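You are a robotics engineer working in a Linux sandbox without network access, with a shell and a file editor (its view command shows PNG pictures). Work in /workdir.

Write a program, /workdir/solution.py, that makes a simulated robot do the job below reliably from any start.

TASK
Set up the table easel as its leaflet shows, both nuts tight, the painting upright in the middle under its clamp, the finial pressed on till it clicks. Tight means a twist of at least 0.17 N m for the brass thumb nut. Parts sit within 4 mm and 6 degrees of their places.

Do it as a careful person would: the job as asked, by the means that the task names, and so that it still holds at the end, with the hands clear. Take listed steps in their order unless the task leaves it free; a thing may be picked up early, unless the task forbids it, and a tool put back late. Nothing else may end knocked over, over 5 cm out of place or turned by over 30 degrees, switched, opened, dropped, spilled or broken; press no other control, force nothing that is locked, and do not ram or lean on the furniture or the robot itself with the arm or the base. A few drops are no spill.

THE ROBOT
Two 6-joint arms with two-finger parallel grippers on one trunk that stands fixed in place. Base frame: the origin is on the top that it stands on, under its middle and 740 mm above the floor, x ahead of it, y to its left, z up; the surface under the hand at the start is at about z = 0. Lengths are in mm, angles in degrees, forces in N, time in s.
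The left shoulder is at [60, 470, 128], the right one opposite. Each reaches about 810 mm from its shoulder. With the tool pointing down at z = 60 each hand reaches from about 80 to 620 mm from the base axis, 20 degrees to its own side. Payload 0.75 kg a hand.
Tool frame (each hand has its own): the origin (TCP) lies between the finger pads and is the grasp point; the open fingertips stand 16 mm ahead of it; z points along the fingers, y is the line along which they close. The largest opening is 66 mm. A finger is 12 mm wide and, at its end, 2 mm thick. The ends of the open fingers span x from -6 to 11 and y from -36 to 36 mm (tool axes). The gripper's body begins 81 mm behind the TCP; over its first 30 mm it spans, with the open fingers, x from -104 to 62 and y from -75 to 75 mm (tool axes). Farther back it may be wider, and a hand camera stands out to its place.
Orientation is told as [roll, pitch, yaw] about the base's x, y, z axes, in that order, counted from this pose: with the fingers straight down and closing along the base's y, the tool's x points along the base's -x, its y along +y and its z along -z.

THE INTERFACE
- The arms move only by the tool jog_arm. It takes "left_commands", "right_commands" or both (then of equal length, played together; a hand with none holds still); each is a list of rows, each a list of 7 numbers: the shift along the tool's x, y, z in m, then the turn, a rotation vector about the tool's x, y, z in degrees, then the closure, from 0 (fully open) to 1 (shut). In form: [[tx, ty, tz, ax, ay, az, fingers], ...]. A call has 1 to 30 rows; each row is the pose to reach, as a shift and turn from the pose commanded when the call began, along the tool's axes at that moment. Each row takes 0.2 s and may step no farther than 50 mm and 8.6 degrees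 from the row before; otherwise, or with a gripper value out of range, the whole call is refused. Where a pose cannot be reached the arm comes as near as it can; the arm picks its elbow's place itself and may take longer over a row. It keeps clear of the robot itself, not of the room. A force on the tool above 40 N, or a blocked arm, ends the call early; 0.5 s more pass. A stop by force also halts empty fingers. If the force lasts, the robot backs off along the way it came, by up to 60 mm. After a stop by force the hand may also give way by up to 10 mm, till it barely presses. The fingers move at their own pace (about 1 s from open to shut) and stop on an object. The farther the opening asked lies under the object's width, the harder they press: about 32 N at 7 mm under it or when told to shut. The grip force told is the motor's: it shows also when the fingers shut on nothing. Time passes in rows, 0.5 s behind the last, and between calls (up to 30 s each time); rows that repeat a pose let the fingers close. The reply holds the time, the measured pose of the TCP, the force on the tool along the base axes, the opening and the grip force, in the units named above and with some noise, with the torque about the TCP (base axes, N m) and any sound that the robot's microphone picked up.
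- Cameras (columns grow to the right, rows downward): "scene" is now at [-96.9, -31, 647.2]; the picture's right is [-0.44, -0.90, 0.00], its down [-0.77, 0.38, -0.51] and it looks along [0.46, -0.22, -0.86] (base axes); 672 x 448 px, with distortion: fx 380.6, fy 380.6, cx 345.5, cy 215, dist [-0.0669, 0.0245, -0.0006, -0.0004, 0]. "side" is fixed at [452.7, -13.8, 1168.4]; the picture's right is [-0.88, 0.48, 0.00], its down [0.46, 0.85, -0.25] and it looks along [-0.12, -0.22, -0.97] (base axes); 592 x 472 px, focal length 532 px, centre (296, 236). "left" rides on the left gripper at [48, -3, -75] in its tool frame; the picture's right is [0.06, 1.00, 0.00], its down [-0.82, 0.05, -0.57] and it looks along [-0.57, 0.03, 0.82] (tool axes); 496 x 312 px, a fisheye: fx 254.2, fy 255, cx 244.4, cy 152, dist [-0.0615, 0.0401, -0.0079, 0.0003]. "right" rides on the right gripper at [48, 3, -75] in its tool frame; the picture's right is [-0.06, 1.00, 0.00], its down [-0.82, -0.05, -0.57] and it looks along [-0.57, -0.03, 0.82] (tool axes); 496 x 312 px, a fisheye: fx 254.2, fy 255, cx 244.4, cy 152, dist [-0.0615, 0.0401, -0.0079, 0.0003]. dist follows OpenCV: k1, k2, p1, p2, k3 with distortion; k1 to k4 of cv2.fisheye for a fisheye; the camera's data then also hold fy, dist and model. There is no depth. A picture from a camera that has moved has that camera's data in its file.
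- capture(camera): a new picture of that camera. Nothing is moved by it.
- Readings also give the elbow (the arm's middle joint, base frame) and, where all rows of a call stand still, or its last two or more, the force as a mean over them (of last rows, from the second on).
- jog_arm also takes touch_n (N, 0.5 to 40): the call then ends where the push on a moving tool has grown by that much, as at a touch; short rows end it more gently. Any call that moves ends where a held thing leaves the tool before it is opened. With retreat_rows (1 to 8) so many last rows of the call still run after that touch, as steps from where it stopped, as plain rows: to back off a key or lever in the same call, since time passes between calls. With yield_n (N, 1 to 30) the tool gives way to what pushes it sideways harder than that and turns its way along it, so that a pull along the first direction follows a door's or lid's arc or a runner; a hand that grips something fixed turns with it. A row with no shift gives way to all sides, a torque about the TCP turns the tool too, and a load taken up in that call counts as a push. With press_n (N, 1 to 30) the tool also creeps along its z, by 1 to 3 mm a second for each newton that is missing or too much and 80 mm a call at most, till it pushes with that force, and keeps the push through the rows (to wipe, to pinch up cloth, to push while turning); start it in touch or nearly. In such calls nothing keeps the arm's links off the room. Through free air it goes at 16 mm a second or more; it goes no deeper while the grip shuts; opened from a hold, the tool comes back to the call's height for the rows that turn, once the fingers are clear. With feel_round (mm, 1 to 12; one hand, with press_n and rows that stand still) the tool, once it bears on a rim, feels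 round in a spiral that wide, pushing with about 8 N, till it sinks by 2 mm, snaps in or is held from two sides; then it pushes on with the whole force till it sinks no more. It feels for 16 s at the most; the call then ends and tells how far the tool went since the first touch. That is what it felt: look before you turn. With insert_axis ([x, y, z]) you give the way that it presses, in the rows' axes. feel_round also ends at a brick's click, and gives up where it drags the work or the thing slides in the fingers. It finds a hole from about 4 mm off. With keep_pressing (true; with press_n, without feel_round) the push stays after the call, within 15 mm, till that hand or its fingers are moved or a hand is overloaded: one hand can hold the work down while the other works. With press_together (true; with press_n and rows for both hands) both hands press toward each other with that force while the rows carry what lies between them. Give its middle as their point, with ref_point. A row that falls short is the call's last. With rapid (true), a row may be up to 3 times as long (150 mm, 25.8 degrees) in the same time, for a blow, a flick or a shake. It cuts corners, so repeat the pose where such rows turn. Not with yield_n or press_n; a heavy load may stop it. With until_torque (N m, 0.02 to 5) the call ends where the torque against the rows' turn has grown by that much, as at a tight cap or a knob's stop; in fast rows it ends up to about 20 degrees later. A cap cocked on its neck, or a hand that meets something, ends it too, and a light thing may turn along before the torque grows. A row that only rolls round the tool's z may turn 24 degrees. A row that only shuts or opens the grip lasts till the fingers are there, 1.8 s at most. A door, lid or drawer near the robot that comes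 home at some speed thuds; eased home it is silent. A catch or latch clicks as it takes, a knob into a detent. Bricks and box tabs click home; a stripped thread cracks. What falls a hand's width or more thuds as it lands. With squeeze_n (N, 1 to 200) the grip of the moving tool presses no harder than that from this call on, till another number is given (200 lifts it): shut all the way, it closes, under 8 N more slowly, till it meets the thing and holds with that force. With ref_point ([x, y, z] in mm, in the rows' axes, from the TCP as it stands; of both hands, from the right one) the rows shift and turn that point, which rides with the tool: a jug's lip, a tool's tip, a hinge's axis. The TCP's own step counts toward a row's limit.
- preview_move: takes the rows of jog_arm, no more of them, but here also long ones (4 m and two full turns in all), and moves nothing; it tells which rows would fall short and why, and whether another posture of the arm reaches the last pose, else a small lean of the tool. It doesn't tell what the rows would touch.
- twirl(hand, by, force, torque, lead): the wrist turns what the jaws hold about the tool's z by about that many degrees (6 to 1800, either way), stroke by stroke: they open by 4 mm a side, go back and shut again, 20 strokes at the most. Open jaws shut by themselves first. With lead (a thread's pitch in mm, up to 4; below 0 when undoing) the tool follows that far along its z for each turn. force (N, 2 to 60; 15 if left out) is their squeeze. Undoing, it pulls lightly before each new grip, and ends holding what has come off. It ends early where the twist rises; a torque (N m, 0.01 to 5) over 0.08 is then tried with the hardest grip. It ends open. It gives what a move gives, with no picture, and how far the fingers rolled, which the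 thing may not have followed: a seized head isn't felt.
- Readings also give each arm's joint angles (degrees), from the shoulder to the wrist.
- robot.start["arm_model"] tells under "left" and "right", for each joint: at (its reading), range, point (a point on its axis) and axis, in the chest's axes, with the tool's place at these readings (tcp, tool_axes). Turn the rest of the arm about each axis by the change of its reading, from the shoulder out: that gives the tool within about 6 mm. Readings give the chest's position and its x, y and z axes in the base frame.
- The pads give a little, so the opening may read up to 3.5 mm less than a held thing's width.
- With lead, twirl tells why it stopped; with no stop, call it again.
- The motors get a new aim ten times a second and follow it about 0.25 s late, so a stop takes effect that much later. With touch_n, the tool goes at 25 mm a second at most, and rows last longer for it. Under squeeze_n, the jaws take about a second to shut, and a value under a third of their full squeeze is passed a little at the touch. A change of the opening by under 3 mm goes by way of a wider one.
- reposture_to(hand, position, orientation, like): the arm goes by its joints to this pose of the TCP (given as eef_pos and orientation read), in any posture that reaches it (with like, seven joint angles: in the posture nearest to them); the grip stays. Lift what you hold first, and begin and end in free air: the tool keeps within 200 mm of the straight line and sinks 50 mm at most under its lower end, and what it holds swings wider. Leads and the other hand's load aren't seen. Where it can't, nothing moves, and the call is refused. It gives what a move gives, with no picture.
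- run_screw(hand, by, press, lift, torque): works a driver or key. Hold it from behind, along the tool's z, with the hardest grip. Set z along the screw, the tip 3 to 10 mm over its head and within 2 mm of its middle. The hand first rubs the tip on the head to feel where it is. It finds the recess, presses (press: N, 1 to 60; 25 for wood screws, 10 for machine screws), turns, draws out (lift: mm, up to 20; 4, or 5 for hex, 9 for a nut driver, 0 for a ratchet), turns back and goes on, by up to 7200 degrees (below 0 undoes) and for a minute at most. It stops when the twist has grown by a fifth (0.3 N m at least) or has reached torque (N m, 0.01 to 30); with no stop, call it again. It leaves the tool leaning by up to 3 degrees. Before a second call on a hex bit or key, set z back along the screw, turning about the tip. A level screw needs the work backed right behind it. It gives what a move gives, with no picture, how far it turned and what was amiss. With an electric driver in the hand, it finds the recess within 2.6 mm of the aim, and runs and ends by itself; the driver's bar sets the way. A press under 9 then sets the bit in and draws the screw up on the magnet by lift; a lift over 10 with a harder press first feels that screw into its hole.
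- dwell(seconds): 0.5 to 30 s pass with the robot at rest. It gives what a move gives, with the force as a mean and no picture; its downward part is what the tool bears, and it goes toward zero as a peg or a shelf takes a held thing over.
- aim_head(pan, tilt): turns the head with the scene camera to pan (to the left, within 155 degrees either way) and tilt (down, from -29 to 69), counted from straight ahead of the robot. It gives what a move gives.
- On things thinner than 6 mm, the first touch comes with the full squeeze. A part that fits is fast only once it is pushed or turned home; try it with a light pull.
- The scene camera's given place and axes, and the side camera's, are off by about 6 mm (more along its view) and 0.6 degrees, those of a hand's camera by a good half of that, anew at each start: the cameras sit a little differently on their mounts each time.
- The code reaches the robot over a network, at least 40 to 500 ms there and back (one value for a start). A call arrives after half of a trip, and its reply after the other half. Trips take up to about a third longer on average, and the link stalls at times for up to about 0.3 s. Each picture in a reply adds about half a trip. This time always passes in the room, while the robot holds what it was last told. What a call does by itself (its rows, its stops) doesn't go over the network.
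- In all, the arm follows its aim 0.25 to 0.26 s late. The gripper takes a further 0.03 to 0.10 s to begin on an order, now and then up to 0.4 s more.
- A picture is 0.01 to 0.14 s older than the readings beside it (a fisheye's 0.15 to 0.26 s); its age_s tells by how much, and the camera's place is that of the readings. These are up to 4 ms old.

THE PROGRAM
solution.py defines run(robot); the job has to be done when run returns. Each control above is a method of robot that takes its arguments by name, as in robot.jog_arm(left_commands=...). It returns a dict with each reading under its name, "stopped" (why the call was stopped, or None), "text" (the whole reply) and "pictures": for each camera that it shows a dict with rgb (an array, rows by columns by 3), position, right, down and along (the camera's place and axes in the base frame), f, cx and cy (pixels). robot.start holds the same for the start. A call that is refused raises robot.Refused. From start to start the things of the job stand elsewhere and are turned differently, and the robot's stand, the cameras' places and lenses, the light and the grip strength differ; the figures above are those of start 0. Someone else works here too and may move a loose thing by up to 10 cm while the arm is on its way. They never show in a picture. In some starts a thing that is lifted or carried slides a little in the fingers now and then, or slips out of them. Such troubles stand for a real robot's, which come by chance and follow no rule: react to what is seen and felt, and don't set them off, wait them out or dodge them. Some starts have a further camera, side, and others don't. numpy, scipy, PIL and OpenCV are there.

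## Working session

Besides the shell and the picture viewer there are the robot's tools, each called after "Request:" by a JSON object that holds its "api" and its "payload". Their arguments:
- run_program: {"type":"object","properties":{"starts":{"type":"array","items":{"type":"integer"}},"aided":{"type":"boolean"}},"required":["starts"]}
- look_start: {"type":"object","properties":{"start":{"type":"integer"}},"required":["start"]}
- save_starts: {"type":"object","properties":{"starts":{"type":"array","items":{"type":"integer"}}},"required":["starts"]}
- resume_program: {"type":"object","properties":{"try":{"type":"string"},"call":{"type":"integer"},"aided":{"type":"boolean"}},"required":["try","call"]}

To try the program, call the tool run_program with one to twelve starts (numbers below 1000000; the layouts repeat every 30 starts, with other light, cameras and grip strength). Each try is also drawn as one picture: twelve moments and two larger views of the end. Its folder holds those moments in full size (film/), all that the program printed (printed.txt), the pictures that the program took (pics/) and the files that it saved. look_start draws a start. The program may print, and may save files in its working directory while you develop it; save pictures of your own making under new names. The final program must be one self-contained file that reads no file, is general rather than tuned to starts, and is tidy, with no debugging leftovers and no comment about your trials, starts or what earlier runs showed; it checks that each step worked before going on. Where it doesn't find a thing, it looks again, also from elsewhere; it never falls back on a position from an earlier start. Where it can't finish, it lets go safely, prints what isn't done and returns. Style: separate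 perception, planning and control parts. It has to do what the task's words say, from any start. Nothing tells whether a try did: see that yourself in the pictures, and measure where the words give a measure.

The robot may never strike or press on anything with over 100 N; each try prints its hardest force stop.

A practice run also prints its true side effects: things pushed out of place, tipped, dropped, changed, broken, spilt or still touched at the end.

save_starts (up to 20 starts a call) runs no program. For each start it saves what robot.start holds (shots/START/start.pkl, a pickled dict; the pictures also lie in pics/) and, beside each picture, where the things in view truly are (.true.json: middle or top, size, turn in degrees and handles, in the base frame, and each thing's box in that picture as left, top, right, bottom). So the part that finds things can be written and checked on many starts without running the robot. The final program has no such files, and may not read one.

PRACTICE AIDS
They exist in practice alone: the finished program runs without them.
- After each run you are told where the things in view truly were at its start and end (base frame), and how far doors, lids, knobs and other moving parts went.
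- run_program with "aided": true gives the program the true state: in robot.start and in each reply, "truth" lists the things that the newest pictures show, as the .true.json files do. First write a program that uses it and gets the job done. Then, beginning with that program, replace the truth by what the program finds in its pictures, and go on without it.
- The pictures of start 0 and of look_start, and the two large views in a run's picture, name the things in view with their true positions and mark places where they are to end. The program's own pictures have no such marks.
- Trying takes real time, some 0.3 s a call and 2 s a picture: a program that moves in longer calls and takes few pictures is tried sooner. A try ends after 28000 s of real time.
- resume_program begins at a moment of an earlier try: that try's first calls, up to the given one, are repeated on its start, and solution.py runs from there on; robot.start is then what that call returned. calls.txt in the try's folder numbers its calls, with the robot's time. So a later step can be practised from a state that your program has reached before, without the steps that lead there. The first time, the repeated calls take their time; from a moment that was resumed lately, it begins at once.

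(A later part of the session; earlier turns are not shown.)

```bash
cd /workdir; cat src/p50_arm.py src/p55_scout.py
```

```text
# ----------------------------------------------------------------------------
# Control: one arm, led in joint space against its sag and friction
# ----------------------------------------------------------------------------
class Setback(Exception):
    """Something didn't go as planned; the step may be tried anew."""


class Interrupted(Setback):
    """A move was ended by the robot itself: a force, a block, or a held thing that left the fingers."""


class FellShort(Setback):
    """The hand didn't get to a pose, and has touched nothing."""


class Arm:
    """Joint angles and poses are the true ones here: the readings with the calibrated offsets added."""

    ROWS_PER_CALL = 30

    def __init__(self, robot, side):
        self.robot, self.side = robot, side
        self.offsets, self.mount, self.is_calibrated = np.zeros(6), NOMINAL_MOUNT[side], False
        self.trim, self.barred = np.zeros((2, 6)), []
        self.closure, self.heard = 0.0, ""
        self.held = self.in_hand = self.as_taken = self.width = self.last_view = None
        self.read(robot.start)
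        self.lose_aim()

    @property
    def joints(self):
        return self.reading + self.offsets

    @property
    def tool(self):
        return tool_at(self.side, self.joints)

    @property
    def load(self):
        """The bulk of the fingers and of what they hold, in the tool's axes."""
        held = [self.held.kind.shape.bulk.at(self.in_hand)] if self.held else []
        return Bulk.joined([fingers_bulk(self.opening), *held])

    @property
    def bulk(self):
        return Bulk.joined(arm_bulks(self.side, self.joints, self.load))

    @property
    def widest_opening(self):
        """How far the fingers stand apart at the most during the next move."""
        return max(self.opening, (1 - self.closure) * FULL_OPENING)

    @property
    def has_hold(self):
        """Whether the shut fingers stand as far apart as the part that they are to hold is wide."""
        return -4.5 < self.opening - self.width < 2

    @property
    def has_clicked(self):
        return "snap" in self.heard or "click" in self.heard

    def read(self, reply):
        """Takes up a reply; the joint angles are sharpened with the finer readings of the tool's pose."""
        self.reply = reply
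        self.heard += " ".join(line for line in reply["text"].splitlines() if line.startswith("heard"))
        angles = np.delete(reply[self.side + "_joint angles"], 2) * JOINT_SIGNS[self.side]
        rotation = Rotation.from_euler("xyz", reply[self.side + "_orientation"], degrees=True).as_matrix()
        told = pose(reply[self.side + "_eef_pos"], rotation @ POINTING_DOWN[:3, :3])
        rates = joint_rates(self.side, angles)
        miss = difference(told, tool_at(self.side, angles))
        self.reading = angles + np.linalg.solve(rates.T @ rates + 1.5 * np.eye(6), rates.T @ miss)
        self.opening = float(reply[self.side + "_opening"])
        self.twist = -np.dot(reply[self.side + "_wrist_torque"], told[:3, 2])
        if self.held:
            self.held.frame = self.tool @ self.in_hand

    def hold(self, thing, in_hand):
        self.held, self.in_hand, self.as_taken = thing, in_hand, in_hand

    def lose_aim(self):
        """Notes that the pose which the robot counts as commanded is known only roughly."""
        self.aim, self.knows_aim = tool_at(self.side, self.reading), False

    def regain_aim(self):
        """In free air, tells the robot anew to stand where it stands."""
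        if not self.knows_aim:
            aim = self.aim_for(self.joints, np.zeros(6))
            angles = Rotation.from_matrix(aim[:3, :3] @ POINTING_DOWN[:3, :3].T).as_euler("xyz", degrees=True)
            like = np.insert(self.reading * JOINT_SIGNS[self.side], 2, 0)
            with contextlib.suppress(self.robot.Refused):
                self.read(self.robot.reposture_to(hand=self.side, position=aim[:3, 3].tolist(),
                                                  orientation=angles.tolist(), like=like.tolist()))
                self.aim, self.knows_aim = aim, True

    def commands(self, aims):
        twists = [to_twist(inverse(self.aim) @ aim) for aim in aims]
        return {self.side + "_commands": [[*map(float, twist[:3] / 1000), *map(float, twist[3:]), self.closure]
                                          for twist in twists]}

    def leeway(self, joints, opening):
        """How far the hand is from the zone that the robot keeps it out of; less near poses that were barred before."""
        aim = self.aim_for(joints, np.zeros(6))
        lessons = (0.15 * np.linalg.norm(difference(aim, other) * (1, 1, 1, 2, 2, 2)) - gap - 4 for other, gap in self.barred)
        return guard_gap(self.side, aim, opening) + min([0, *lessons])

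    def note_barred(self, reply, aims):
        """Takes up the first of some poses that the robot keeps the hand from, as its reply tells."""
        row = re.search(r"row (\d+): the arm would meet", reply["text"])
        if row:
            aim = aims[min(int(row[1]), len(aims)) - 1]
            self.barred.append((aim, min(guard_gap(self.side, aim, self.opening), 15)))

    def may_reach(self, start, end):
        """Whether the robot would let the tool go along a straight line nearby."""
        path = [joints_for(self.side, blend(start, end, share)) for share in np.linspace(0, 1, 16)]
        if any(joints is None for joints in path):
            return False
        aims = [self.aim_for(joints, np.zeros(6)) for joints in path]
        reply = self.robot.preview_move(**self.commands(aims))
        self.note_barred(reply, aims)
        return "fall short" not in reply["text"]

    def jog(self, aims, **options):
        """Plays poses as the robot reckons them."""
        for first in range(0, len(aims), self.ROWS_PER_CALL):
            part = aims[first:first + self.ROWS_PER_CALL]
            self.read(self.robot.jog_arm(**self.commands(part), **options))
            self.note_barred(self.reply, part)
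            self.aim = part[-1]
            if self.reply["stopped"]:
                self.lose_aim()
                raise Interrupted(self.reply["stopped"])

    def aim_for(self, joints, heading):
        sag, friction = sag_and_friction(self.side, joints)
        trim = self.trim[0] * (1 - heading) / 2 + self.trim[1] * (1 + heading) / 2
        return tool_at(self.side, joints - self.offsets - sag + friction * heading + trim)

    def follow(self, path, is_free=True):
        """Leads the joints through the path, a row for each; in free air it learns from where they end."""
        heading, aims = np.zeros(6), []
        for before, joints in zip([self.joints, *path], path):
            heading = np.clip(heading + (joints - before) / 0.12, -1, 1)
            aims.append(self.aim_for(joints, heading))
        aims.append(self.aim_for(path[-1], 0.4 * heading))
        self.jog(within_row_limits(self.aim, aims))
        if is_free and self.knows_aim:
            miss = np.clip(path[-1] - self.joints, -0.5, 0.5)
            self.trim += 0.5 * miss * np.array([np.maximum(-heading, 0.3), np.maximum(heading, 0.3)])

    def move(self, *tools, pace=12.0, is_free=True):
        """Goes through the poses on straight lines, by pace mm a row."""
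        path = []
        for start, end in zip([self.tool, *tools], tools):
            step = difference(end, start)
            count = int(max(np.linalg.norm(step[:3]), 4 * np.linalg.norm(step[3:])) / pace) + 1
            path += [joints_for(self.side, blend(start, end, (i + 1) / count)) for i in range(count)]
        if any(joints is None for joints in path):
            raise Setback("a move leads out of reach")
        self.follow(path, is_free)

    def travel(self, route, pace=40.0):
        """Goes through postures, starting and ending gently."""
        marks = np.r_[0, np.cumsum([sweep(self.side, a, b) + 1e-3 for a, b in zip(route, route[1:])])]
        count = int(marks[-1] / pace) + 3
        speeds = np.minimum(np.minimum(np.arange(count), np.arange(count)[::-1]) + 1, 3)
        stations = np.union1d(marks[-1] * np.cumsum(speeds)[:-1] / speeds.sum(), marks[1:])
        self.follow(list(np.array([np.interp(stations, marks, joint) for joint in np.transpose(route)]).T))

    def miss(self, frame, in_hand=np.eye(4)):
        """By how much something that rides in the hand is off a frame, along that frame's axes."""
        return to_twist(inverse(frame) @ self.tool @ in_hand)

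    def settle(self, frame, in_hand=np.eye(4), tolerance=0.4, pace=12.0):
        """Brings something that rides in the hand to a frame, closely so across that frame's z."""
        for _ in range(6):
            self.move(frame @ inverse(in_hand), pace=pace)
            miss = self.miss(frame, in_hand)
            if np.hypot(*miss[:2]) < tolerance and abs(miss[2]) < 1 + tolerance:
                break

    def push(self, line, height, mouth=np.eye(4), pace=1.7):
        """Moves a frame on the held part to a height on a line's z, where it may meet something; tells where it got to."""
        self.move(line @ shift(z=height) @ inverse(self.in_hand @ mouth), pace=pace, is_free=False)
        return self.miss(line, self.in_hand @ mouth)

    def roll(self, angle, **options):
        """Turns the wrist alone."""
        count = int(abs(angle) / 23) + 1
        self.jog([self.aim @ spin(Z, angle * (i + 1) / count) for i in range(count)], **options)

    def set_opening(self, opening):
        """The fingers go there during the next move."""
        self.closure = float(np.clip(1 - opening / FULL_OPENING, 0, 1))

    def open_to(self, opening):
        self.set_opening(opening)
        self.jog([self.aim] * 2)

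    def look(self):
        view = View(self.robot.capture(camera=self.side)["pictures"][self.side], self.tool @ self.mount, POSE_NOISE * 2,
                    finger_blockers(self.mount, self.opening))
        self.last_view = view
        return view


def within_row_limits(start, aims):
    """The poses, with others put between where a step is more than a row may take."""
    result = []
    for before, aim in zip([start, *aims], aims):
        step = difference(aim, before)
        count = int(max(np.linalg.norm(step[:3]) / 46, np.linalg.norm(step[3:]) / 8)) + 1
        result += [blend(before, aim, (i + 1) / count) for i in range(count)]
    return result
# ----------------------------------------------------------------------------
# Control: moving through free air, and looking
# ----------------------------------------------------------------------------
LOOK_SPOTS = [np.array([x, y, 0.0]) for y in (-470, -330, -100, 80) for x in (330, 450, 200)]


class Scout:
    """Leads the two arms about the room, and keeps the knowledge of the room up to date."""

    def __init__(self, robot):
        self.robot = robot
        self.arms = {side: Arm(robot, side) for side in SIDES}
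        self.arm = self.arms["right"]
        self.room, self.head_error = Room(), np.zeros(3)
        self.easel = self.room.easel

    def report(self, setback):
        print("Setback: %s" % setback)

    def go(self, arm, joints, slack=0.0):
        if joints is None:
            raise Setback("a pose is out of reach")
        arm.regain_aim()
        route = Planner(arm, self.room, slack=slack).route(joints)
        if route is None:
            raise Setback("no free way was found")
        arm.travel(route)
        if np.abs(arm.joints - joints).max() > 2.5:
            arm.lose_aim()
            raise FellShort("the arm fell short")

    def park(self, arm):
        if np.abs(arm.joints - PARKED).max() > 3:
            self.go(arm, PARKED)

    def use(self, side):
        """Makes an arm ready for work, with the other one out of its way."""
        arm = self.arms[side]
        self.park(next(other for other in self.arms.values() if other is not arm))
        self.arm = arm
        if not arm.is_calibrated:
            self.calibrate(arm)
        return arm

    def raise_arms(self):
        """Takes the arms up from where they start, before anything is known of the room."""
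        for arm in self.arms.values():
            arm.regain_aim()
            rises = (arm.joints + (0, -shoulder, -elbow, 0, shoulder + elbow, 0)
                     for shoulder, elbow in np.linspace((0, 0), (30, 20), 16))
            raised = min(rises, key=lambda joints: abs(tool_at(arm.side, joints)[2, 3] - 310))
            arm.travel([arm.joints, np.clip(raised, *JOINT_RANGES.T), PARKED])

    def survey(self):
        """Finds the kit: first from the head, then more closely with a hand's camera."""
        for finder in self.head_views():
            if self.room.furnish(finder):
                self.room.wall = find_side_wall(finder)
                self.room.search(finder)
                return self.look_round([step.kind for step in STEPS])
        raise Setback("the base, the rack, the painting or the leaflet wasn't found")

    def head_views(self):
        """Pictures of the table from the head, in one turn of it after the other, with the arms out of the way."""
        for arm in self.arms.values():
            self.park(arm)
        for pan, tilt in ((-28, 58), (-12, 62), (-42, 54)):
            self.robot.aim_head(pan=pan, tilt=tilt)
            view = View(self.robot.capture(camera="scene")["pictures"]["scene"])
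            view.pose = moved(view.pose, self.head_error)
            finder = Finder(view, Bulk.joined([OTHER_KIT, *(arm.bulk for arm in self.arms.values())]))
            finder.add(*self.room.things)
            yield finder

    def calibrate(self, arm):
        """Looks at the base from the postures in which the arm is least sure of its camera."""
        base, is_first = self.easel["base"], not any(other.is_calibrated for other in self.arms.values())
        calibration = Calibration(arm.side, base.frame, (12, 12, 2) if is_first else (0.7, 0.7, 0.15))
        postures = Planner(arm, self.room, slack=15).viewpoints(apply(base.frame, 20 * Z), (270, 330))

        def worth(joints):
            doubt = np.linalg.slogdet(calibration.expected(joints - arm.offsets)[1])[1]
            return doubt - sweep(arm.side, arm.joints, joints) / 250 - strain(joints)

        arm.set_opening(FULL_OPENING)
        for _ in range(min(14, len(postures))):
            self.go(arm, postures.pop(int(np.argmax([worth(joints) for joints in postures]))), slack=12)
            if calibration.add(arm.look(), arm.reading, self.room.others(base)):
                arm.offsets, arm.mount, frame = calibration.unpacked(calibration.state)
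                if is_first:
                    self.head_error += self.room.shift_all(frame[:3, 3] - base.frame[:3, 3])
                    base.frame, base.is_rough = frame, False
            if len(calibration.sightings) >= 6 and calibration.fingers:
                arm.is_calibrated = True
                return
        raise Setback("the base wasn't seen well enough to calibrate the %s arm" % arm.side)

    def look_down(self, arm, spot, may_lie=False):
        """Looks at a spot from above, measures what is in doubt there and notes missing parts."""
        if not arm.held:
            arm.set_opening(FULL_OPENING)
        joints = Planner(arm, self.room).overlook(spot)
        if joints is not None:
            self.go(arm, joints)
            finder = Finder(arm.look(), OTHER_KIT)
            self.room.measure_wall(finder.view)
            self.room.refresh(finder)
            finder.add(*self.room.things)
            self.room.search(finder, may_lie)

    def look_round(self, kinds, may_lie=False):
        """Looks down on all that is in doubt, and further while parts of some kinds are missing."""
        arm, spots = self.use("right"), list(LOOK_SPOTS)
        while spots:
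            rough = [thing.frame[:3, 3] for thing in self.room.things if thing.is_rough and thing.holder is None]
            worths = [sum(np.exp(-np.linalg.norm(place - spot) ** 3 / 150 ** 3) for place in rough) for spot in spots]
            if max(worths) < 0.6 and not set(kinds) & set(self.room.missing()):
                return
            self.look_down(arm, spots.pop(int(np.argmax(worths))), may_lie)

    def look_for(self, kind, place):
        """Looks anew at what stands round a place; while a part of the kind is missing, also from elsewhere."""
        self.room.doubt(place, 100)
        for aside in ((0, 0), (70, 70), (-70, -70), (70, -70), (-70, 70)):
            self.look_down(self.arm, np.r_[place[:2] + aside, 0], may_lie=True)
            if kind not in self.room.missing():
                return
        for finder in self.head_views():
            self.room.search(finder, may_lie=True)
            if kind not in self.room.missing():
                break
        self.look_round([kind], may_lie=True)

    def sight(self, arm, thing, is_near=False):
        """Measures a part before it is gripped. One that has a holder is given up only when it is missed again."""
        if not self.room.confirm(Finder(arm.look()), thing, is_near):
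            if thing.holder is None or thing.is_missed:
                self.room.forget(thing)
            thing.is_missed = thing.is_rough = True
            raise Setback("the %s isn't where it was seen" % thing.kind.name)
        thing.is_missed = False

    def inspect(self, arm, thing):
        """Looks at a part on the easel from aside; tells how far its middle is off that of its seat, along its axes."""
        arm.set_opening(FULL_OPENING)
        thing.frame = seat_for(thing.step, self.easel)
        for joints in Planner(arm, self.room).inspections(thing, self.easel)[:4]:
            self.go(arm, joints)
            view = arm.look()
            shows_base = self.room.measure_base(view, NUDGED)
            seat = seat_for(thing.step, self.easel)
            fit = locate(view, thing.kind, seat, seating_doubt(thing.kind)[0], self.room.others(thing), 6, shows_base)
            if fit.share > 0.5 and fit.count > 20:
                thing.frame = fit.frame
                if thing.kind is LEDGE:
                    self.room.measure_guides(view, self.room.of_kind(POST), PLAY, shows_base)
                return apply(inverse(seat) @ fit.frame, thing.kind.shape.centre) - thing.kind.shape.centre
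        self.room.forget(thing)
        raise Setback("the %s isn't seen on the easel" % thing.step.name)
```

```bash
cd /workdir; cat src/p70_job.py src/p20_parts.py src/p00_head.py
```

```text
# ----------------------------------------------------------------------------
# Control: the job, step by step, and what is done after a setback
# ----------------------------------------------------------------------------
ATTEMPTS, SEATED, CENTRED = 8, 2.8, 2.3


class Job(Fitter):
    def __init__(self, robot):
        super().__init__(robot)
        self.done, self.retried = [], None

    def persist(self, action, remedy=None):
        """Carries out an action, after each setback anew with a remedy before it; tells whether it succeeded."""
        for attempt in range(ATTEMPTS):
            try:
                if attempt and remedy:
                    remedy()
                action()
                return True
            except (Setback, self.robot.Refused, ArithmeticError, ValueError) as setback:
                self.report(setback)
        return False

    def mount(self, step):
        """Puts a step's part on the easel, unless it is there, and sees that it sits as it should."""
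        if step.name not in self.easel:
            if not self.arm.held:
                self.fetch(step)
            self.put_on(self.arm, step)
        thing = self.easel[step.name]
        self.place = thing.frame[:3, 3]
        for _ in range(3):
            across, _, height = self.inspect(self.arm, thing)
            if height < SEATED and thing.is_fast and (thing.kind is not PAINTING or abs(across) < CENTRED):
                thing.frame = seat_for(thing.step, self.easel)
                self.done.append(step.name)
                return
            self.reseat(self.arm, thing)
        raise Setback("the %s doesn't come down to its seat" % step.name)

    def check_hold(self, step):
        """Lets go of a part that is on the easel, and notes where one was lost that has left the fingers."""
        arm, thing = self.arm, self.arm.held
        arm.open_to(0)
        if thing.step:
            self.let_go(arm)
        elif not arm.has_hold:
            arm.held, self.place = None, thing.frame[:3, 3]
            off_seat = apply(inverse(seat_for(step, self.easel)), self.place)
            if thing.kind is step.kind and np.hypot(*off_seat[:2]) < 10 and off_seat[2] < step.entry + 10:
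                self.room.attach(thing, step)
            else:
                self.room.things.remove(thing)

    def withdraw(self, step):
        """Draws the hand up into free air; at the easel, the way that the step's part goes in."""
        arm = self.arm
        is_at_easel = arm.load.at(arm.tool).gap(Bulk.joined(thing.bulk for thing in self.easel.values())) < 8
        up = seat_for(step, self.easel)[:3, 2] if is_at_easel else Z
        for _ in range(14):
            load = arm.load.at(arm.tool)
            if min(load.gap(Planner(arm, self.room).obstacles), load.lowest()) > 8:
                return
            outward = unit((arm.tool[:3, 3] - SHOULDER[arm.side]) * (1, 1, 0)) * (arm.leeway(arm.joints, arm.opening) < 5)
            arm.move(moved(arm.tool, 14 * up + 7 * outward), pace=4, is_free=False)

    def put_aside(self):
        """Sets the held part down wherever that is easiest."""
        arm, planner = self.arm, Planner(self.arm, self.room)
        spots = spots_for(planner, self.room, arm.held)
        self.set_down(arm, min(spots, key=lambda spot: planner.seating(on_table(arm.held.kind, spot), spot, arm.in_hand, arm.width).cost))

    def recover(self, step):
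        """Gets to a known state after a setback. A part that is still held gets one more try before it is taken anew."""
        arm, base = self.arm, self.easel["base"]
        if arm.held:
            self.check_hold(step)
        self.withdraw(step)
        if base.is_rough:
            self.look_down(arm, base.frame[:3, 3])
        if arm.held and arm.held.kind is step.kind and arm.held is not self.retried:
            self.retried = arm.held
        elif arm.held:
            self.retried = None
            self.put_aside()
        elif step.name not in self.easel:
            self.look_for(step.kind, self.place)

    def build(self):
        """Goes through the leaflet's steps, as long as each part gets onto the easel."""
        self.raise_arms()
        if self.persist(self.survey):
            for step in STEPS:
                self.persist(functools.partial(self.mount, step), functools.partial(self.recover, step))
                if step.name not in self.easel:
                    self.persist(functools.partial(self.give_up, step))
                    return

    def give_up(self, step):
        """Leaves the hand in use empty and in free air."""
        if self.arm.held:
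            self.check_hold(step)
        self.withdraw(step)
        if self.arm.held:
            self.put_aside()

    def clear_hands(self):
        for arm in self.arms.values():
            self.park(arm)


def run(robot):
    job = Job(robot)
    job.build()
    job.persist(job.clear_hands)
    undone = [step.name for step in STEPS if step.name not in job.done]
    print("Not done: " + ", ".join(undone) if undone else "The easel is set up.")
# ----------------------------------------------------------------------------
# The kit: its parts, how they may be gripped, and the leaflet's steps
# A part's axes: origin in the middle of its foot, x to the right, y to the back, z up.
# ----------------------------------------------------------------------------
Grasp = collections.namedtuple("Grasp", "tool width cost")


def grasps(point, width, yaws, tilts, cost=0.0, pinch=PINCH):
    """Ways to pinch a part at a point: at yaw 0 the fingers close along its y; a tilt raises the hand's camera."""
    result = []
    for yaw, tilt in itertools.product(yaws, tilts):
        hand = spin(Z, yaw) @ POINTING_DOWN @ spin(Y, tilt) @ pose(-pinch)
        height = max(point[2], TIP_CLEARANCE - fingers_bulk(width).at(hand).lowest())
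        result.append(Grasp(shift(point[0], point[1], height) @ hand, width, cost + max(tilt / 35, -tilt / 18)))
    return result


class Kind:
    """A sort of part, of one colour or with one for each of its first solids. Its symmetry is the turn about z that
    leaves it as it was, 0 for a round one; its rests are the turns, besides upright, in which it may come to lie."""

    def __init__(self, name, shape, colour, symmetry, ways=(), rests=(spin(X, 90),)):
        self.name, self.shape, self.symmetry, self.rests = name, shape, symmetry, rests
        self.colours = [colour] * len(shape.solids) if isinstance(colour, str) else colour
        self.turns = [spin(Z, yaw) for yaw in np.arange(0, 360, symmetry or 7.5)]
        self.grasps = sorted((grasp for grasp in ways if HAND_BULK.at(grasp.tool).gap(shape.bulk) > 3),
                             key=lambda grasp: grasp.cost)


TIP_CLEARANCE, SURE_GRASP = 2.5, 3.9
"""How far the fingertips keep off the table; and the cost over which a grasp serves only to shift a part on the table."""
SLIGHT, ASKANCE = (0, 15, -15, 28, -28), (0, 14, 40, 58)
"""Tilts of the hand. Between the ones named askance, its camera looks along a tall part and can't see the foot."""
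BEAM = shift(0, 22.5, 52) @ spin(X, -10)
POST_XS = (-50.0, 50.0)
RED_HOLE, BLUE_HOLE, RECESS = (68.0, -60.5), (96.0, -36.5), (-75.0, -52.5)

BASE = Kind("base", Shape(
    [bar(224, 165, (2, 22)), bar(150, 34, (-38, 0), frame=BEAM)],
    [*(bar(17, 17, (-24, 0), x, 0, BEAM) for x in POST_XS), rod(9, (6, 22), *RED_HOLE), rod(9, (6, 22), *BLUE_HOLE),
     rod(42, (12, 22), *RECESS)]), "light wood", 360)
POST = Kind("post", Shape([bevelled(15.7, 15.7, 129, 1.3), turned([(2.9, 129), (2.9, 154), (2, 155)])]), "light wood", 90,
            grasps((0, 0, 108), 16, [0], ASKANCE))
COLLAR = Kind("collar", Shape([bar(25.8, 25.8, (0, 22))], [bar(17.3, 17.3, (0, 22))]), "dark wood", 90,
              grasps((0, 0, 13), 26, [0], SLIGHT + (40, -40)))
LEDGE = Kind("ledge", Shape(
    [block((-80, 80), (-2.4, 25), (0, 16)), block((-80, 80), (-25, -2.4), (0, 10)), block((-80, 80), (-25, -20), (10, 16))],
    [*(bar(18, 17.2, (0, 16), x, 11) for x in POST_XS), bar(23.6, 13.2, (5, 16), 0, 11)]), "light wood", 360,
             [grasp for x, cost in ((0, 0), (-45, 4), (45, 4)) for grasp in grasps((x, 0, 9), 50, [0, 180], SLIGHT, cost)])
RAIL = Kind("head rail", Shape([bar(136, 26.6, (0, 14))], [*(rod(7.2, (0, 14), x) for x in POST_XS), bar(23.6, 13.2, (0, 14))]),
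            "light wood", 180, grasps((0, 0, 9), 26.6, [0], SLIGHT))
NUT = Kind("nut", Shape([rod(23.4, (3, 14)), rod(12, (0, 3))], [rod(6.3, (0, 14))]), "brass", 0,
           grasps((0, 0, 10), 23.5, [0], SLIGHT + (40,), pinch=PINCH * Z)
           + grasps((0, 0, 10), 23.5, [0], (15, 22, 30, 40), 1, pinch=np.array([4.0, 0, 11]))
           + grasps((0, 0, 9), 23.5, [0], (10, 15, 20, 25, 32), 4, pinch=np.array([7.0, 0, 13])))
MAST = Kind("mast", Shape([bevelled(22, 12, 190, 2.3), turned([(3.5, 190), (3.5, 199), (2.5, 200)])]), "dark wood", 180,
            grasps((0, 0, 140), 22, [90], ASKANCE) + grasps((0, 0, 140), 12, [0], ASKANCE, cost=0.5))
PAINTING = Kind("painting", Shape([bar(130, 14, (0, 150))]), "painted", 360,
                [grasp for x, tilts, cost in ((-46, (0, 8, -12), 0), (46, (54, 66), 0), (-54, (-20, -28, -36), 1))
                 for sign, yaw in ((1, 0), (-1, 180)) for grasp in grasps((sign * x, 0, 134), 14, [yaw], tilts, cost)])
CLAMP = Kind("clamp", Shape(
    [block((-20, 20), (-1.8, 24.5), (0, 20)), block((-20, 20), (-19.7, -1.8), (5.5, 20)),
     block((-20, 20), (-24.5, -19.7), (0, 20))], [bar(23.8, 13.7, (0, 20), 0, 11.5)]), "light wood", 360,
             grasps((0, 9, 14), 40, [90, 270], SLIGHT) + grasps((0, 0, 12), 49, [0, 180], SLIGHT, cost=1))
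FINIAL = Kind("finial", Shape([turned([(10.9, 0), (10.9, 10.7), (10.2, 14.4), (8.3, 17.6), (5.4, 20.1), (1.9, 21.4)])]),
              "light wood", 0, grasps((0, 0, 9), 22, [0], SLIGHT))
DIPPER = Kind("dipper", Shape([turned([(19.3, 0), (20, 38)])], [rod(34, (4, 38))]), "green", 0,
              grasps((0, 0, 27), 40, [0], SLIGHT + (40, -40)))
BRUSH_SHAPE = Shape([turned([(4, 0), (3.9, 50), (3.45, 92)]), turned([(3.35, 92), (3.05, 107.8)]),
                     turned([(2.9, 107.8), (3.6, 114.9), (2.5, 122), (0.6, 128)])], bands=[(3.45, 92), (3.05, 107.8)])
BRUSH_GRASPS = grasps((0, 0, 72), 7.4, [0], ASKANCE) + grasps((0, 0, 92), 6.9, [0], ASKANCE, cost=1)
RED_BRUSH, BLUE_BRUSH = (Kind(colour + " brush", BRUSH_SHAPE, [colour], 0, BRUSH_GRASPS) for colour in ("red", "blue"))
LEANS = [spin(Z, yaw) @ shift(-2.1) @ spin(Y, 12) for yaw in (45, 135, 225, 315)]
TOPPLE = shift(-1.5) @ spin(Y, 13)
"""How a brush is put into a post's hole of the rack, toward one of its corners, and how it topples on from there."""
RACK = Kind("rack", Shape([bar(60, 260, (0, 26))]), "white", 180)
STAND = Kind("stand", Shape([bar(90, 50, (0, 25))]), "white", 180)
LEAFLET = Kind("leaflet", Shape([bar(422, 3, (0, 301), frame=shift(z=2) @ spin(X, -30))]), "printed", 360)
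CONTENTS = {RACK: [(kind, shift(0, y, 6)) for kind, y in ((RED_BRUSH, -105.7), (BLUE_BRUSH, -60.7), (POST, -10.7),
                                                          (POST, 44.3), (MAST, 99.3))],
            STAND: [(PAINTING, shift(z=8))]}
FULL_RACK = Kind("full rack", Shape([*RACK.shape.solids, bar(16, 16, (26, 135), 0, -10.7), bar(16, 16, (26, 135), 0, 44.3),
                                     bar(22, 12, (26, 196), 0, 99.3)]), ["white", "light wood", "light wood", "dark wood"], 360)
FULL_STAND = Kind("full stand", Shape([bar(130, 14, (8, 158)), *STAND.shape.solids]), ["painted", "white"], 360)
FASTENERS = NUT, FINIAL
MISTAKABLE = {LEDGE: (0, 180), CLAMP: (0, 90, 180, 270)}
"""The turns in which a part looks much the same from afar."""

Step = collections.namedtuple("Step", "name kind place gates entry slide snug", defaults=(0.0, np.eye(4)))
"""A part's place in the base's axes, and its gates: the parts that guide it there, each with the point where its
close fit begins. Then two heights over that place: where it first comes level with the easel, and from where it may
be left to slide down by itself. Last, how it is nudged as it is set down."""


def on_beam(name, kind, place, gates, *rest, **named):
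    return Step(name, kind, BEAM @ shift(*place), [(guide, apply(BEAM, point)) for guide, point in gates], *rest, **named)


def on_base(name, kind, spot, floor):
    return Step(name, kind, shift(*spot, floor), [("base", np.array([*spot, 22.0]))], 22 - floor)


def on_table(kind, spot):
    """Putting a part down; a spot over the table's level is a hole in the rack."""
    return Step(kind.name, kind, spot, [], 20.0 if spot[2, 3] > 3 else 0.0)


def at_rest(spot):
    """Where a part ends that is let go of at a spot."""
    return spot @ TOPPLE if spot[2, 3] > 3 else spot


BASE_STEP = on_table(BASE, np.eye(4))
HANDS = list(zip(("left", "right"), POST_XS))
SHOULDERS, STUDS = ([(hand + " post", (x, 0, height)) for hand, x in HANDS] for height in (104, 130.5))
STEPS = [
    *(on_beam(hand + " post", POST, (x, 0, -24), [("base", (x, 0, 0))], 24) for hand, x in HANDS),
    *(on_beam(hand + " collar", COLLAR, (x, 0, 0), [gate], 131, 55) for (hand, x), gate in zip(HANDS, SHOULDERS)),
    on_beam("ledge", LEDGE, (0, -11, 22), SHOULDERS, 109, 45),
    on_beam("head rail", RAIL, (0, 0, 105), STUDS, 26),
    *(on_beam(hand + " nut", NUT, (x, 0, 119), [gate], 12) for (hand, x), gate in zip(HANDS, STUDS)),
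    on_beam("mast", MAST, (0, 0, 27), [("head rail", (0, 0, 119)), ("ledge", (0, 0, 38))], 106),
    on_beam("painting", PAINTING, (0, -21.5, 32), [("ledge", (0, -21.5, 38))], 6, snug=shift(y=2.5) @ spin(X, 2)),
    on_beam("clamp", CLAMP, (0, -11.5, 176.5), [("mast", (0, 0, 216))], 50.5, snug=shift(y=1.5)),
    on_beam("finial", FINIAL, (0, 0, 217), [("mast", (0, 0, 226.5))], 10),
    on_base("dipper", DIPPER, RECESS, 12),
    on_base("red brush", RED_BRUSH, RED_HOLE, 6),
    on_base("blue brush", BLUE_BRUSH, BLUE_HOLE, 6)]


class Thing:
    """A part in the room, where it was last seen. Once it is on the easel, step tells where it belongs.

    It is rough while its place is in doubt, and fast unless it has still to be screwed or pressed on.
    """

    def __init__(self, kind, frame, holder=None):
        self.kind, self.frame, self.holder, self.step = kind, frame, holder, None
        self.is_rough, self.is_missed, self.is_fast, self.failed_picks = True, False, kind not in FASTENERS, []

    @property
    def bulk(self):
        return self.kind.shape.bulk.at(self.frame)
import collections
import contextlib
import functools
import itertools
import re

import cv2
import numpy as np
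from scipy.optimize import least_squares
from scipy.spatial import ConvexHull
from scipy.spatial.transform import Rotation
```

```bash
cd /workdir; cat src/p40_plan.py
```

```text
# ----------------------------------------------------------------------------
# Planning: grasps, seats, viewpoints and routes that the arm reaches and that touch nothing
# ----------------------------------------------------------------------------
PARKED = np.array([0.0, -12, 82, 0, 106, 0])
HOVER, PICK_PLAY, RELEASE_PLAY, ROUTE_MARGIN = 25.0, 18.0, 11.0, 18.0
PECK_ABOVE, PECK_BELOW, PECK_INSIDE = 3.0, -4.0, -6.5

Choice = collections.namedtuple("Choice", "cost label")
Plan = collections.namedtuple("Plan", "cost side thing grasp opening tool spot", defaults=(None,) * 6)
"""How to pick a part: the grasp, with the opening and the tool's pose for it; and a spot, if it is only to be put aside."""
NO_CHOICE, NO_PLAN = Choice(np.inf, None), Plan(np.inf)


def posture(side, tool):
    """The joint angles for a pose of the tool, if they lie within their ranges."""
    joints = joints_for(side, tool)
    if joints is not None and np.all(joints > JOINT_RANGES[:, 0]) and np.all(joints < JOINT_RANGES[:, 1]):
        return joints
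    return None


def strain(joints):
    """A cost that grows toward the ends of the joints' ranges."""
    spare = np.minimum(joints - JOINT_RANGES[:, 0], JOINT_RANGES[:, 1] - joints)
    return np.sum(3 * np.exp(-spare / (8, 6, 10, 15, 7, 15))) + abs(joints[3]) / 150 + abs(joints[5]) / 400


def sweep(side, start, end):
    """About how far (mm) the hand's outer parts go between two postures."""
    step = np.abs(joint_rates(side, (start + end) / 2) @ (end - start))
    return np.linalg.norm(step[:3]) + 2.6 * np.linalg.norm(step[3:])


def opening_for(width, play):
    return min(width + play, FULL_OPENING)


def clear_height(kind, in_hand, up=Z):
    """How far the fingers have to rise to be clear of a part that they stood round; up is told in its axes."""
    level = pose(rotation=Rotation.align_vectors([Z], [up])[0].as_matrix())
    top = -kind.shape.bulk.at(POINTING_DOWN @ level).lowest()
    return top - fingers_bulk(0).at(level @ inverse(in_hand)).lowest() + 10


def clear_above(thing, tool):
    """The pose from which the tool comes down to a grasp: along a part in a holder, along the fingers to a small one."""
    up = thing.frame[:3, 2] if thing.holder else -tool[:3, 2] if thing.kind in FASTENERS else Z
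    return moved(tool, up * clear_height(thing.kind, inverse(tool) @ thing.frame, up @ thing.frame[:3, :3]))


def as_built(thing):
    """Takes points from where they are meant to be, in the base's axes, to where this part on the easel has them."""
    return thing.frame @ inverse(thing.step.place)


def seat_for(step, easel):
    """Where the part has to go, as the parts that guide it really stand."""
    corners = 10.0 * np.array(list(itertools.product((-1, 1), repeat=3)))
    meant = np.concatenate([point + corners for _, point in step.gates])
    found = np.concatenate([apply(as_built(easel[guide]), point + corners) for guide, point in step.gates])
    rotation = Rotation.align_vectors(found - found.mean(axis=0), meant - meant.mean(axis=0))[0].as_matrix()
    return pose(found.mean(axis=0) - rotation @ meant.mean(axis=0), rotation) @ step.place


def gate_frame(step, index, easel):
    guide, point = step.gates[index]
    return pose(apply(as_built(easel[guide]), point), seat_for(step, easel))


def mouth_frame(step, index, height):
    """The frame on the part that passes along a gate's z, while it is so high over the gate.

    A part with two gates side by side takes them one by one: it see-saws about its other end.
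    """
    mouths = [apply(inverse(step.place), point) * (1, 1, 0) for _, point in step.gates]
    across = mouths[index - 1] - mouths[index]
    rise = (PECK_INSIDE if index else PECK_ABOVE) - height
    return pose(mouths[index], turn(np.degrees(np.cross(Z, across) * rise / (across @ across + 1))))


def seating_doubt(kind):
    """The covariance of a part that was just put on the easel, and the axes along which it may be off its seat."""
    return (UNCENTRED, [0, 2]) if kind is PAINTING else (STUCK, [2])


def cheaper(best, plan, extra):
    """The plan with an extra cost, if it beats the best one so far."""
    return plan._replace(cost=plan.cost + extra) if plan.cost + extra < best.cost else best


def blockers_for(seen, things, to_camera):
    return [(thing.kind.shape, to_camera @ thing.frame) for thing in things if thing is not seen]


class Planner:
    """Plans for one arm in the room, as if the ignored things weren't there and the other arm were parked.

    The fingers open wider than a part by play, and all obstacles count as larger by slack.
    """

    def __init__(self, arm, room, *ignored, play=PICK_PLAY, slack=0.0):
        self.arm, self.side, self.play = arm, arm.side, play
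        other = next(side for side in SIDES if side != arm.side)
        self.obstacles = Bulk.joined([room.fixtures, *arm_bulks(other, PARKED, fingers_bulk(FULL_OPENING)),
                                      *(thing.bulk for thing in room.others(arm.held, *ignored))]).grown(slack)

    def room_round(self, joints, load, opening=FULL_OPENING):
        """The least gap from the arm and its load (told in the tool's axes) to things, the table and the arm itself."""
        shoulder, upper, fore, hand = arm_bulks(self.side, joints, load)
        return min(Bulk.joined([upper, fore, hand]).gap(self.obstacles), hand.gap(Bulk.joined([shoulder, upper])),
                   hand.lowest(), self.arm.leeway(joints, opening) + 2)

    def crowding(self, joints, opening):
        """A cost that grows as the arm and its fingers come near things, endless where they might touch."""
        arm_gap, fingers = self.room_round(joints, Bulk(), opening), fingers_bulk(opening).at(tool_at(self.side, joints))
        if arm_gap < 3 or fingers.lowest() < 0.5:
            return np.inf
        finger_gap = fingers.gap(self.obstacles)
        return np.inf if finger_gap < 0.5 else 4 * np.exp(-arm_gap / 10) + 2 * np.exp(-finger_gap / 4)

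    def cheapest(self, ways, opening):
        """The best of some ways, each given as a cost, the poses of the tool that it takes and a label."""
        reached = []
        for cost, tools, label in ways:
            postures = (posture(self.side, tool) for tool in tools)
            postures = list(itertools.takewhile(lambda joints: joints is not None, postures))
            if len(postures) == len(tools):
                reached.append((cost + max(map(strain, postures)), postures, label))
        best = NO_CHOICE
        for cost, postures, label in sorted(reached, key=lambda way: way[0]):
            total = cost
            for joints in postures:
                if total < best.cost:
                    total = max(total, cost + self.crowding(joints, opening))
            if total < best.cost:
                best = Choice(total, label)
        return best

    def pick(self, thing, grasp):
        """The plan to pick a part with a grasp, in the best of the part's like turns."""
        ways, opening = [], opening_for(grasp.width, self.play)
        for like in thing.kind.turns:
            tool = thing.frame @ like @ grasp.tool
            rise = max(1.0 - fingers_bulk(opening).at(tool).lowest(), 0)
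            if tool[2, 2] < -0.2 and rise < 6:
                tool = moved(tool, rise * Z)
                swing = np.linalg.norm(difference(tool, self.arm.tool)[3:]) / 90
                shunned = sum(6 * np.exp(-np.linalg.norm(difference(tool, failed)) / 10) for failed in thing.failed_picks)
                ways.append((grasp.cost + rise / 3 + swing + shunned, (tool, clear_above(thing, tool)), tool))
        choice = self.cheapest(ways, opening)
        return Plan(choice.cost, self.side, thing, grasp, opening, choice.label)

    def first_look(self, plan):
        """A posture for a look at a part, drawn back from the pose above it as there is room."""
        above = clear_above(plan.thing, plan.tool)
        looks = [(0.0, above @ shift(z=-45)), (1.0, moved(above, 45 * Z)), (2.0, above @ shift(z=-22))]
        choice = self.cheapest([(cost, [tool], tool) for cost, tool in looks], plan.opening)
        return posture(self.side, above if choice.label is None else choice.label)

    def seating(self, step, seat, in_hand, width, near=None):
        """In which of its like turns to put the part on, and how high to let go; the label holds the two."""
        ways, hand = [], inverse(in_hand)
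        clear = max(step.entry + HOVER, clear_height(step.kind, in_hand))
        for like, release in itertools.product(step.kind.turns, np.arange(0, step.slide + 1, 5)):
            tools = [seat @ shift(z=height) @ like @ hand for height in (release, (release + clear) / 2, clear)]
            swing = 0.0 if near is None else np.linalg.norm(difference(tools[-1], near)[3:]) / 30
            ways.append((swing + release / 15, tools, (like, release)))
        return self.cheapest(ways, opening_for(width, RELEASE_PLAY))

    def transfer(self, thing, step, seat, dearest=SURE_GRASP):
        """The best plan whose grasp serves both to pick the part and to put it on its seat."""
        best = NO_PLAN
        for grasp in thing.kind.grasps:
            if grasp.cost < best.cost and grasp.cost <= dearest:
                plan = self.pick(thing, grasp)
                if plan.cost < best.cost:
                    best = cheaper(best, plan, self.seating(step, seat, inverse(grasp.tool), grasp.width).cost)
        return best

    def free_spots(self, kind):
        """Frames for a part on the open table within this arm's reach, the handiest for the right arm first."""
        spots = []
        for x, y in itertools.product(range(150, 421, 30), range(-510, 151, 30)):
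            frame = lying(x, y, -90)
            gap = kind.shape.bulk.at(frame).gap(self.obstacles)
            away = {side: np.hypot(*(frame[:2, 3] - SHOULDER[side][:2])) for side in SIDES}
            if gap > 35 and away[self.side] < 640:
                spots.append((abs(away["right"] - 400) / 4 - gap, frame))
        spots = [frame for _, frame in sorted(spots, key=lambda spot: spot[0])[:30:3]]
        return [spot @ spin(Z, yaw) for spot in spots for yaw in ((0, 30, -30) if kind.symmetry > 90 else (0,))]

    def relay(self, thing, spots, cost_from):
        """The best plan to put a part down on one of some spots; cost_from tells what it costs to go on from there."""
        plans = (self.pick(thing, grasp) for grasp in thing.kind.grasps)
        plans = sorted((plan for plan in plans if plan.cost < np.inf), key=lambda plan: plan.cost)[:4]
        best = NO_PLAN
        for spot in spots if plans else ():
            for plan in plans:
                cost = self.seating(on_table(thing.kind, spot), spot, inverse(plan.grasp.tool), plan.grasp.width).cost
                if plan.cost + cost < best.cost - 0.5:
                    best = cheaper(best, plan._replace(spot=spot), cost + cost_from(spot))
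                    break
        return best

    def lookout(self, step, seat, easel):
        """A posture near the one above the seat from which the guiding parts show best past the held one."""
        in_hand, load, lens = self.arm.in_hand, self.arm.load, self.arm.last_view
        above = seat @ shift(z=step.entry + HOVER) @ inverse(in_hand)
        axes, mount = (easel["base"].frame @ step.place)[:3, :3], NOMINAL_MOUNT[self.side]
        best = Choice(np.inf, posture(self.side, above))
        for offset in sorted(itertools.product((-70, -35, 0, 35, 70), (-70, -45, -22, 0, 22, 45), (0, 40)), key=np.linalg.norm):
            tool = moved(above, axes @ offset)
            joints, cost = posture(self.side, tool), np.linalg.norm(offset) / 500
            if cost + 0.1 > best.cost or joints is None or self.room_round(joints, load) < 9:
                continue
            to_camera = inverse(tool @ mount)
            cost += strain(joints) / 30
            for guide, point in ((easel[name], point) for name, point in step.gates):
                blockers = [*blockers_for(guide, easel.values(), to_camera), *lens.blockers,
                            (step.kind.shape, inverse(mount) @ in_hand)]
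                point = apply(inverse(guide.step.place), point)
                cost += np.sqrt(doubt_left(lens, guide.kind, to_camera @ guide.frame, PLAY, blockers, point)[:2].sum())
            if cost < best.cost:
                best = Choice(cost, joints)
        return best.label

    def viewpoints(self, target, distances, margin=35):
        """Postures from which the hand's camera sees a point from above, beyond the fingers."""
        sight, result = turn(Y * -18) @ Z, []
        for yaw, roll, tilt in itertools.product(range(0, 360, 30), (-25, 0, 25), (-20, 0, 25, 50)):
            rotation = (spin(Z, yaw) @ spin(X, roll) @ POINTING_DOWN @ spin(Y, tilt))[:3, :3]
            for distance in distances:
                position = target - rotation @ (NOMINAL_MOUNT[self.side][:3, 3] + distance * sight)
                joints = posture(self.side, pose(position, rotation))
                if (rotation @ sight)[2] < -0.7 and joints is not None and strain(joints) < 2.2:
                    if self.room_round(joints, self.arm.load if self.arm.held else fingers_bulk(FULL_OPENING)) > margin:
                        result.append(joints)
                        break
        return result

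    def overlook(self, spot):
        """A posture nearby from which the hand's camera looks steeply down on a spot, or None."""
        def cost(joints):
            eye = (tool_at(self.side, joints) @ NOMINAL_MOUNT[self.side])[:3, 3]
            return angle_between(eye - spot, Z) / 15 + strain(joints) + sweep(self.side, self.arm.joints, joints) / 500

        return min(self.viewpoints(spot, (300, 360)), key=cost, default=None)

    def inspections(self, thing, easel):
        """Postures nearby from which the camera sees the base and how high a part sits on the easel, the best first."""
        start, lens = self.arm.joints, self.arm.last_view
        postures, choices = self.viewpoints(apply(thing.frame, thing.kind.shape.centre), (170, 230)), []
        for joints in sorted(postures, key=lambda joints: sweep(self.side, start, joints))[:24]:
            to_camera = inverse(tool_at(self.side, joints) @ NOMINAL_MOUNT[self.side])
            cost = sweep(self.side, start, joints) / 900 + strain(joints) / 10
            for seen, doubt, axes in ((thing, *seating_doubt(thing.kind)), (easel["base"], ROUGH, [0, 1])):
                blockers = blockers_for(seen, easel.values(), to_camera) + finger_blockers(NOMINAL_MOUNT[self.side], FULL_OPENING)
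                cost += np.sqrt(doubt_left(lens, seen.kind, to_camera @ seen.frame, doubt, blockers, (0, 0, 0))[axes].sum())
            choices.append(Choice(cost, joints))
        return [choice.label for choice in sorted(choices, key=lambda choice: choice.cost)]

    def route(self, goal):
        """Postures from where the arm is to the goal, to be joined in the joints; None if no way is found."""
        start, load, opening = self.arm.joints, self.arm.load, self.arm.widest_opening
        ends = [(joints, self.room_round(joints, load, opening)) for joints in (start, goal)]

        def is_free(joints):
            needed = min(ROUTE_MARGIN, *(gap - 1.5 + 0.12 * sweep(self.side, end, joints) for end, gap in ends))
            return self.room_round(joints, load, opening) > needed

        def is_open(a, b):
            count = int(sweep(self.side, a, b) / 16) + 2
            shares = sorted(np.arange(1, count) / count, key=lambda share: (round(share * count) % 4, abs(share - 0.5)))
            return all(is_free(a + share * (b - a)) for share in shares)

        if is_open(start, goal):
            return [start, goal]
        routes = [[[start]], [[goal]]]
        for via in self.detours(start, goal):
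            if is_free(via):
                joined = [next((route + [via] for route in half[:4] if is_open(route[-1], via)), None) for half in routes]
                if all(joined):
                    return joined[0] + joined[1][-2::-1]
                for half, route in zip(routes, joined):
                    if route:
                        half.insert(1, route)
        return None

    def detours(self, start, goal):
        """Postures to go by: first those raised over the two ends and between them, then others at random."""
        for rise, share in itertools.product((50, 110, 180), (0.5, 0, 1)):
            joints = posture(self.side, moved(tool_at(self.side, start + share * (goal - start)), Z * rise))
            if joints is not None:
                yield joints
        chance = np.random.default_rng(0)
        for count in range(250):
            joints = start + chance.uniform() * (goal - start) + (0, -8, -8, 0, 0, 0)
            joints = joints + chance.normal(size=6) * (12, 14, 14, 8, 16, 12) * (0.6 + count / 150)
            yield np.clip(joints, *JOINT_RANGES.T)


def plan_work(arms, room, step, things, ignored=(), **leeway):
    """The best plan for one of some parts: to bring it to the step's seat, or else to where the right arm can do that."""
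    seat, best = seat_for(step, room.easel), NO_PLAN

    def finishing_cost(thing, spot):
        return Planner(arms["right"], room, thing).transfer(Thing(thing.kind, at_rest(spot)), step, seat).cost

    for is_relay, side, thing in itertools.product((False, True), SIDES, things):
        planner = Planner(arms[side], room, thing, *ignored, **leeway)
        extra = 3.5 * is_relay + 1.5 * (side == "left")
        if best.cost <= extra + 2.5 + step.slide / 10:
            continue
        if is_relay:
            plan = planner.relay(thing, spots_for(planner, room, thing), functools.partial(finishing_cost, thing))
        else:
            plan = planner.transfer(thing, step, seat)
        best = cheaper(best, plan, extra)
    return best


def spots_for(planner, room, thing):
    """Where a part may be put aside: a brush in an empty hole of the rack, leaning away from the other things,
    else on the open table."""
    places = room.leaning_places() if thing.kind.shape is BRUSH_SHAPE else []
    gaps = [BRUSH_SHAPE.bulk.at(at_rest(spot)).gap(Bulk.joined([room.fixtures, *(other.bulk for other in room.others(thing, rack))]))
            for spot, rack in places]
    return [places[index][0] for index in np.argsort(gaps)[::-1] if gaps[index] > 10] or planner.free_spots(thing.kind)


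def plan_clearing(arms, room, step, things):
    """A plan to put aside one of the fewest loose parts that keep the hand from one of some parts."""
    for count, thing in itertools.product((1, 2), things):
        loose = [other for other in room.others(thing) if other.kind.grasps and other.step is None]
        nearest = sorted(loose, key=lambda other: np.linalg.norm(other.frame[:2, 3] - thing.frame[:2, 3]))
        for group in itertools.combinations(nearest[:4], count):
            if plan_work(arms, room, step, [thing], group).cost < np.inf:
                planners = ((Planner(arms[side], room, other), other) for side, other in itertools.product(SIDES, group))
                plans = (planner.relay(other, spots_for(planner, room, other),
                                       lambda spot: 2000 / np.linalg.norm(spot[:2, 3] - thing.frame[:2, 3]))
                         for planner, other in planners)
                return next((plan for plan in plans if plan.cost < np.inf), NO_PLAN)
    return NO_PLAN


def choose_work(arms, room, step):
    """What to pick next for a step: with room to spare if that can be, else with less, or after clearing the way."""
    things = [thing for thing in room.of_kind(step.kind) if thing.step is None]
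    for make_plan, leeway in ((plan_work, {}), (plan_work, {"play": 9, "slack": -2}), (plan_clearing, {}),
                              (plan_work, {"play": 9, "slack": -6})):
        plan = make_plan(arms, room, step, things, **leeway)
        if plan.cost < np.inf:
            return plan
    return NO_PLAN
```

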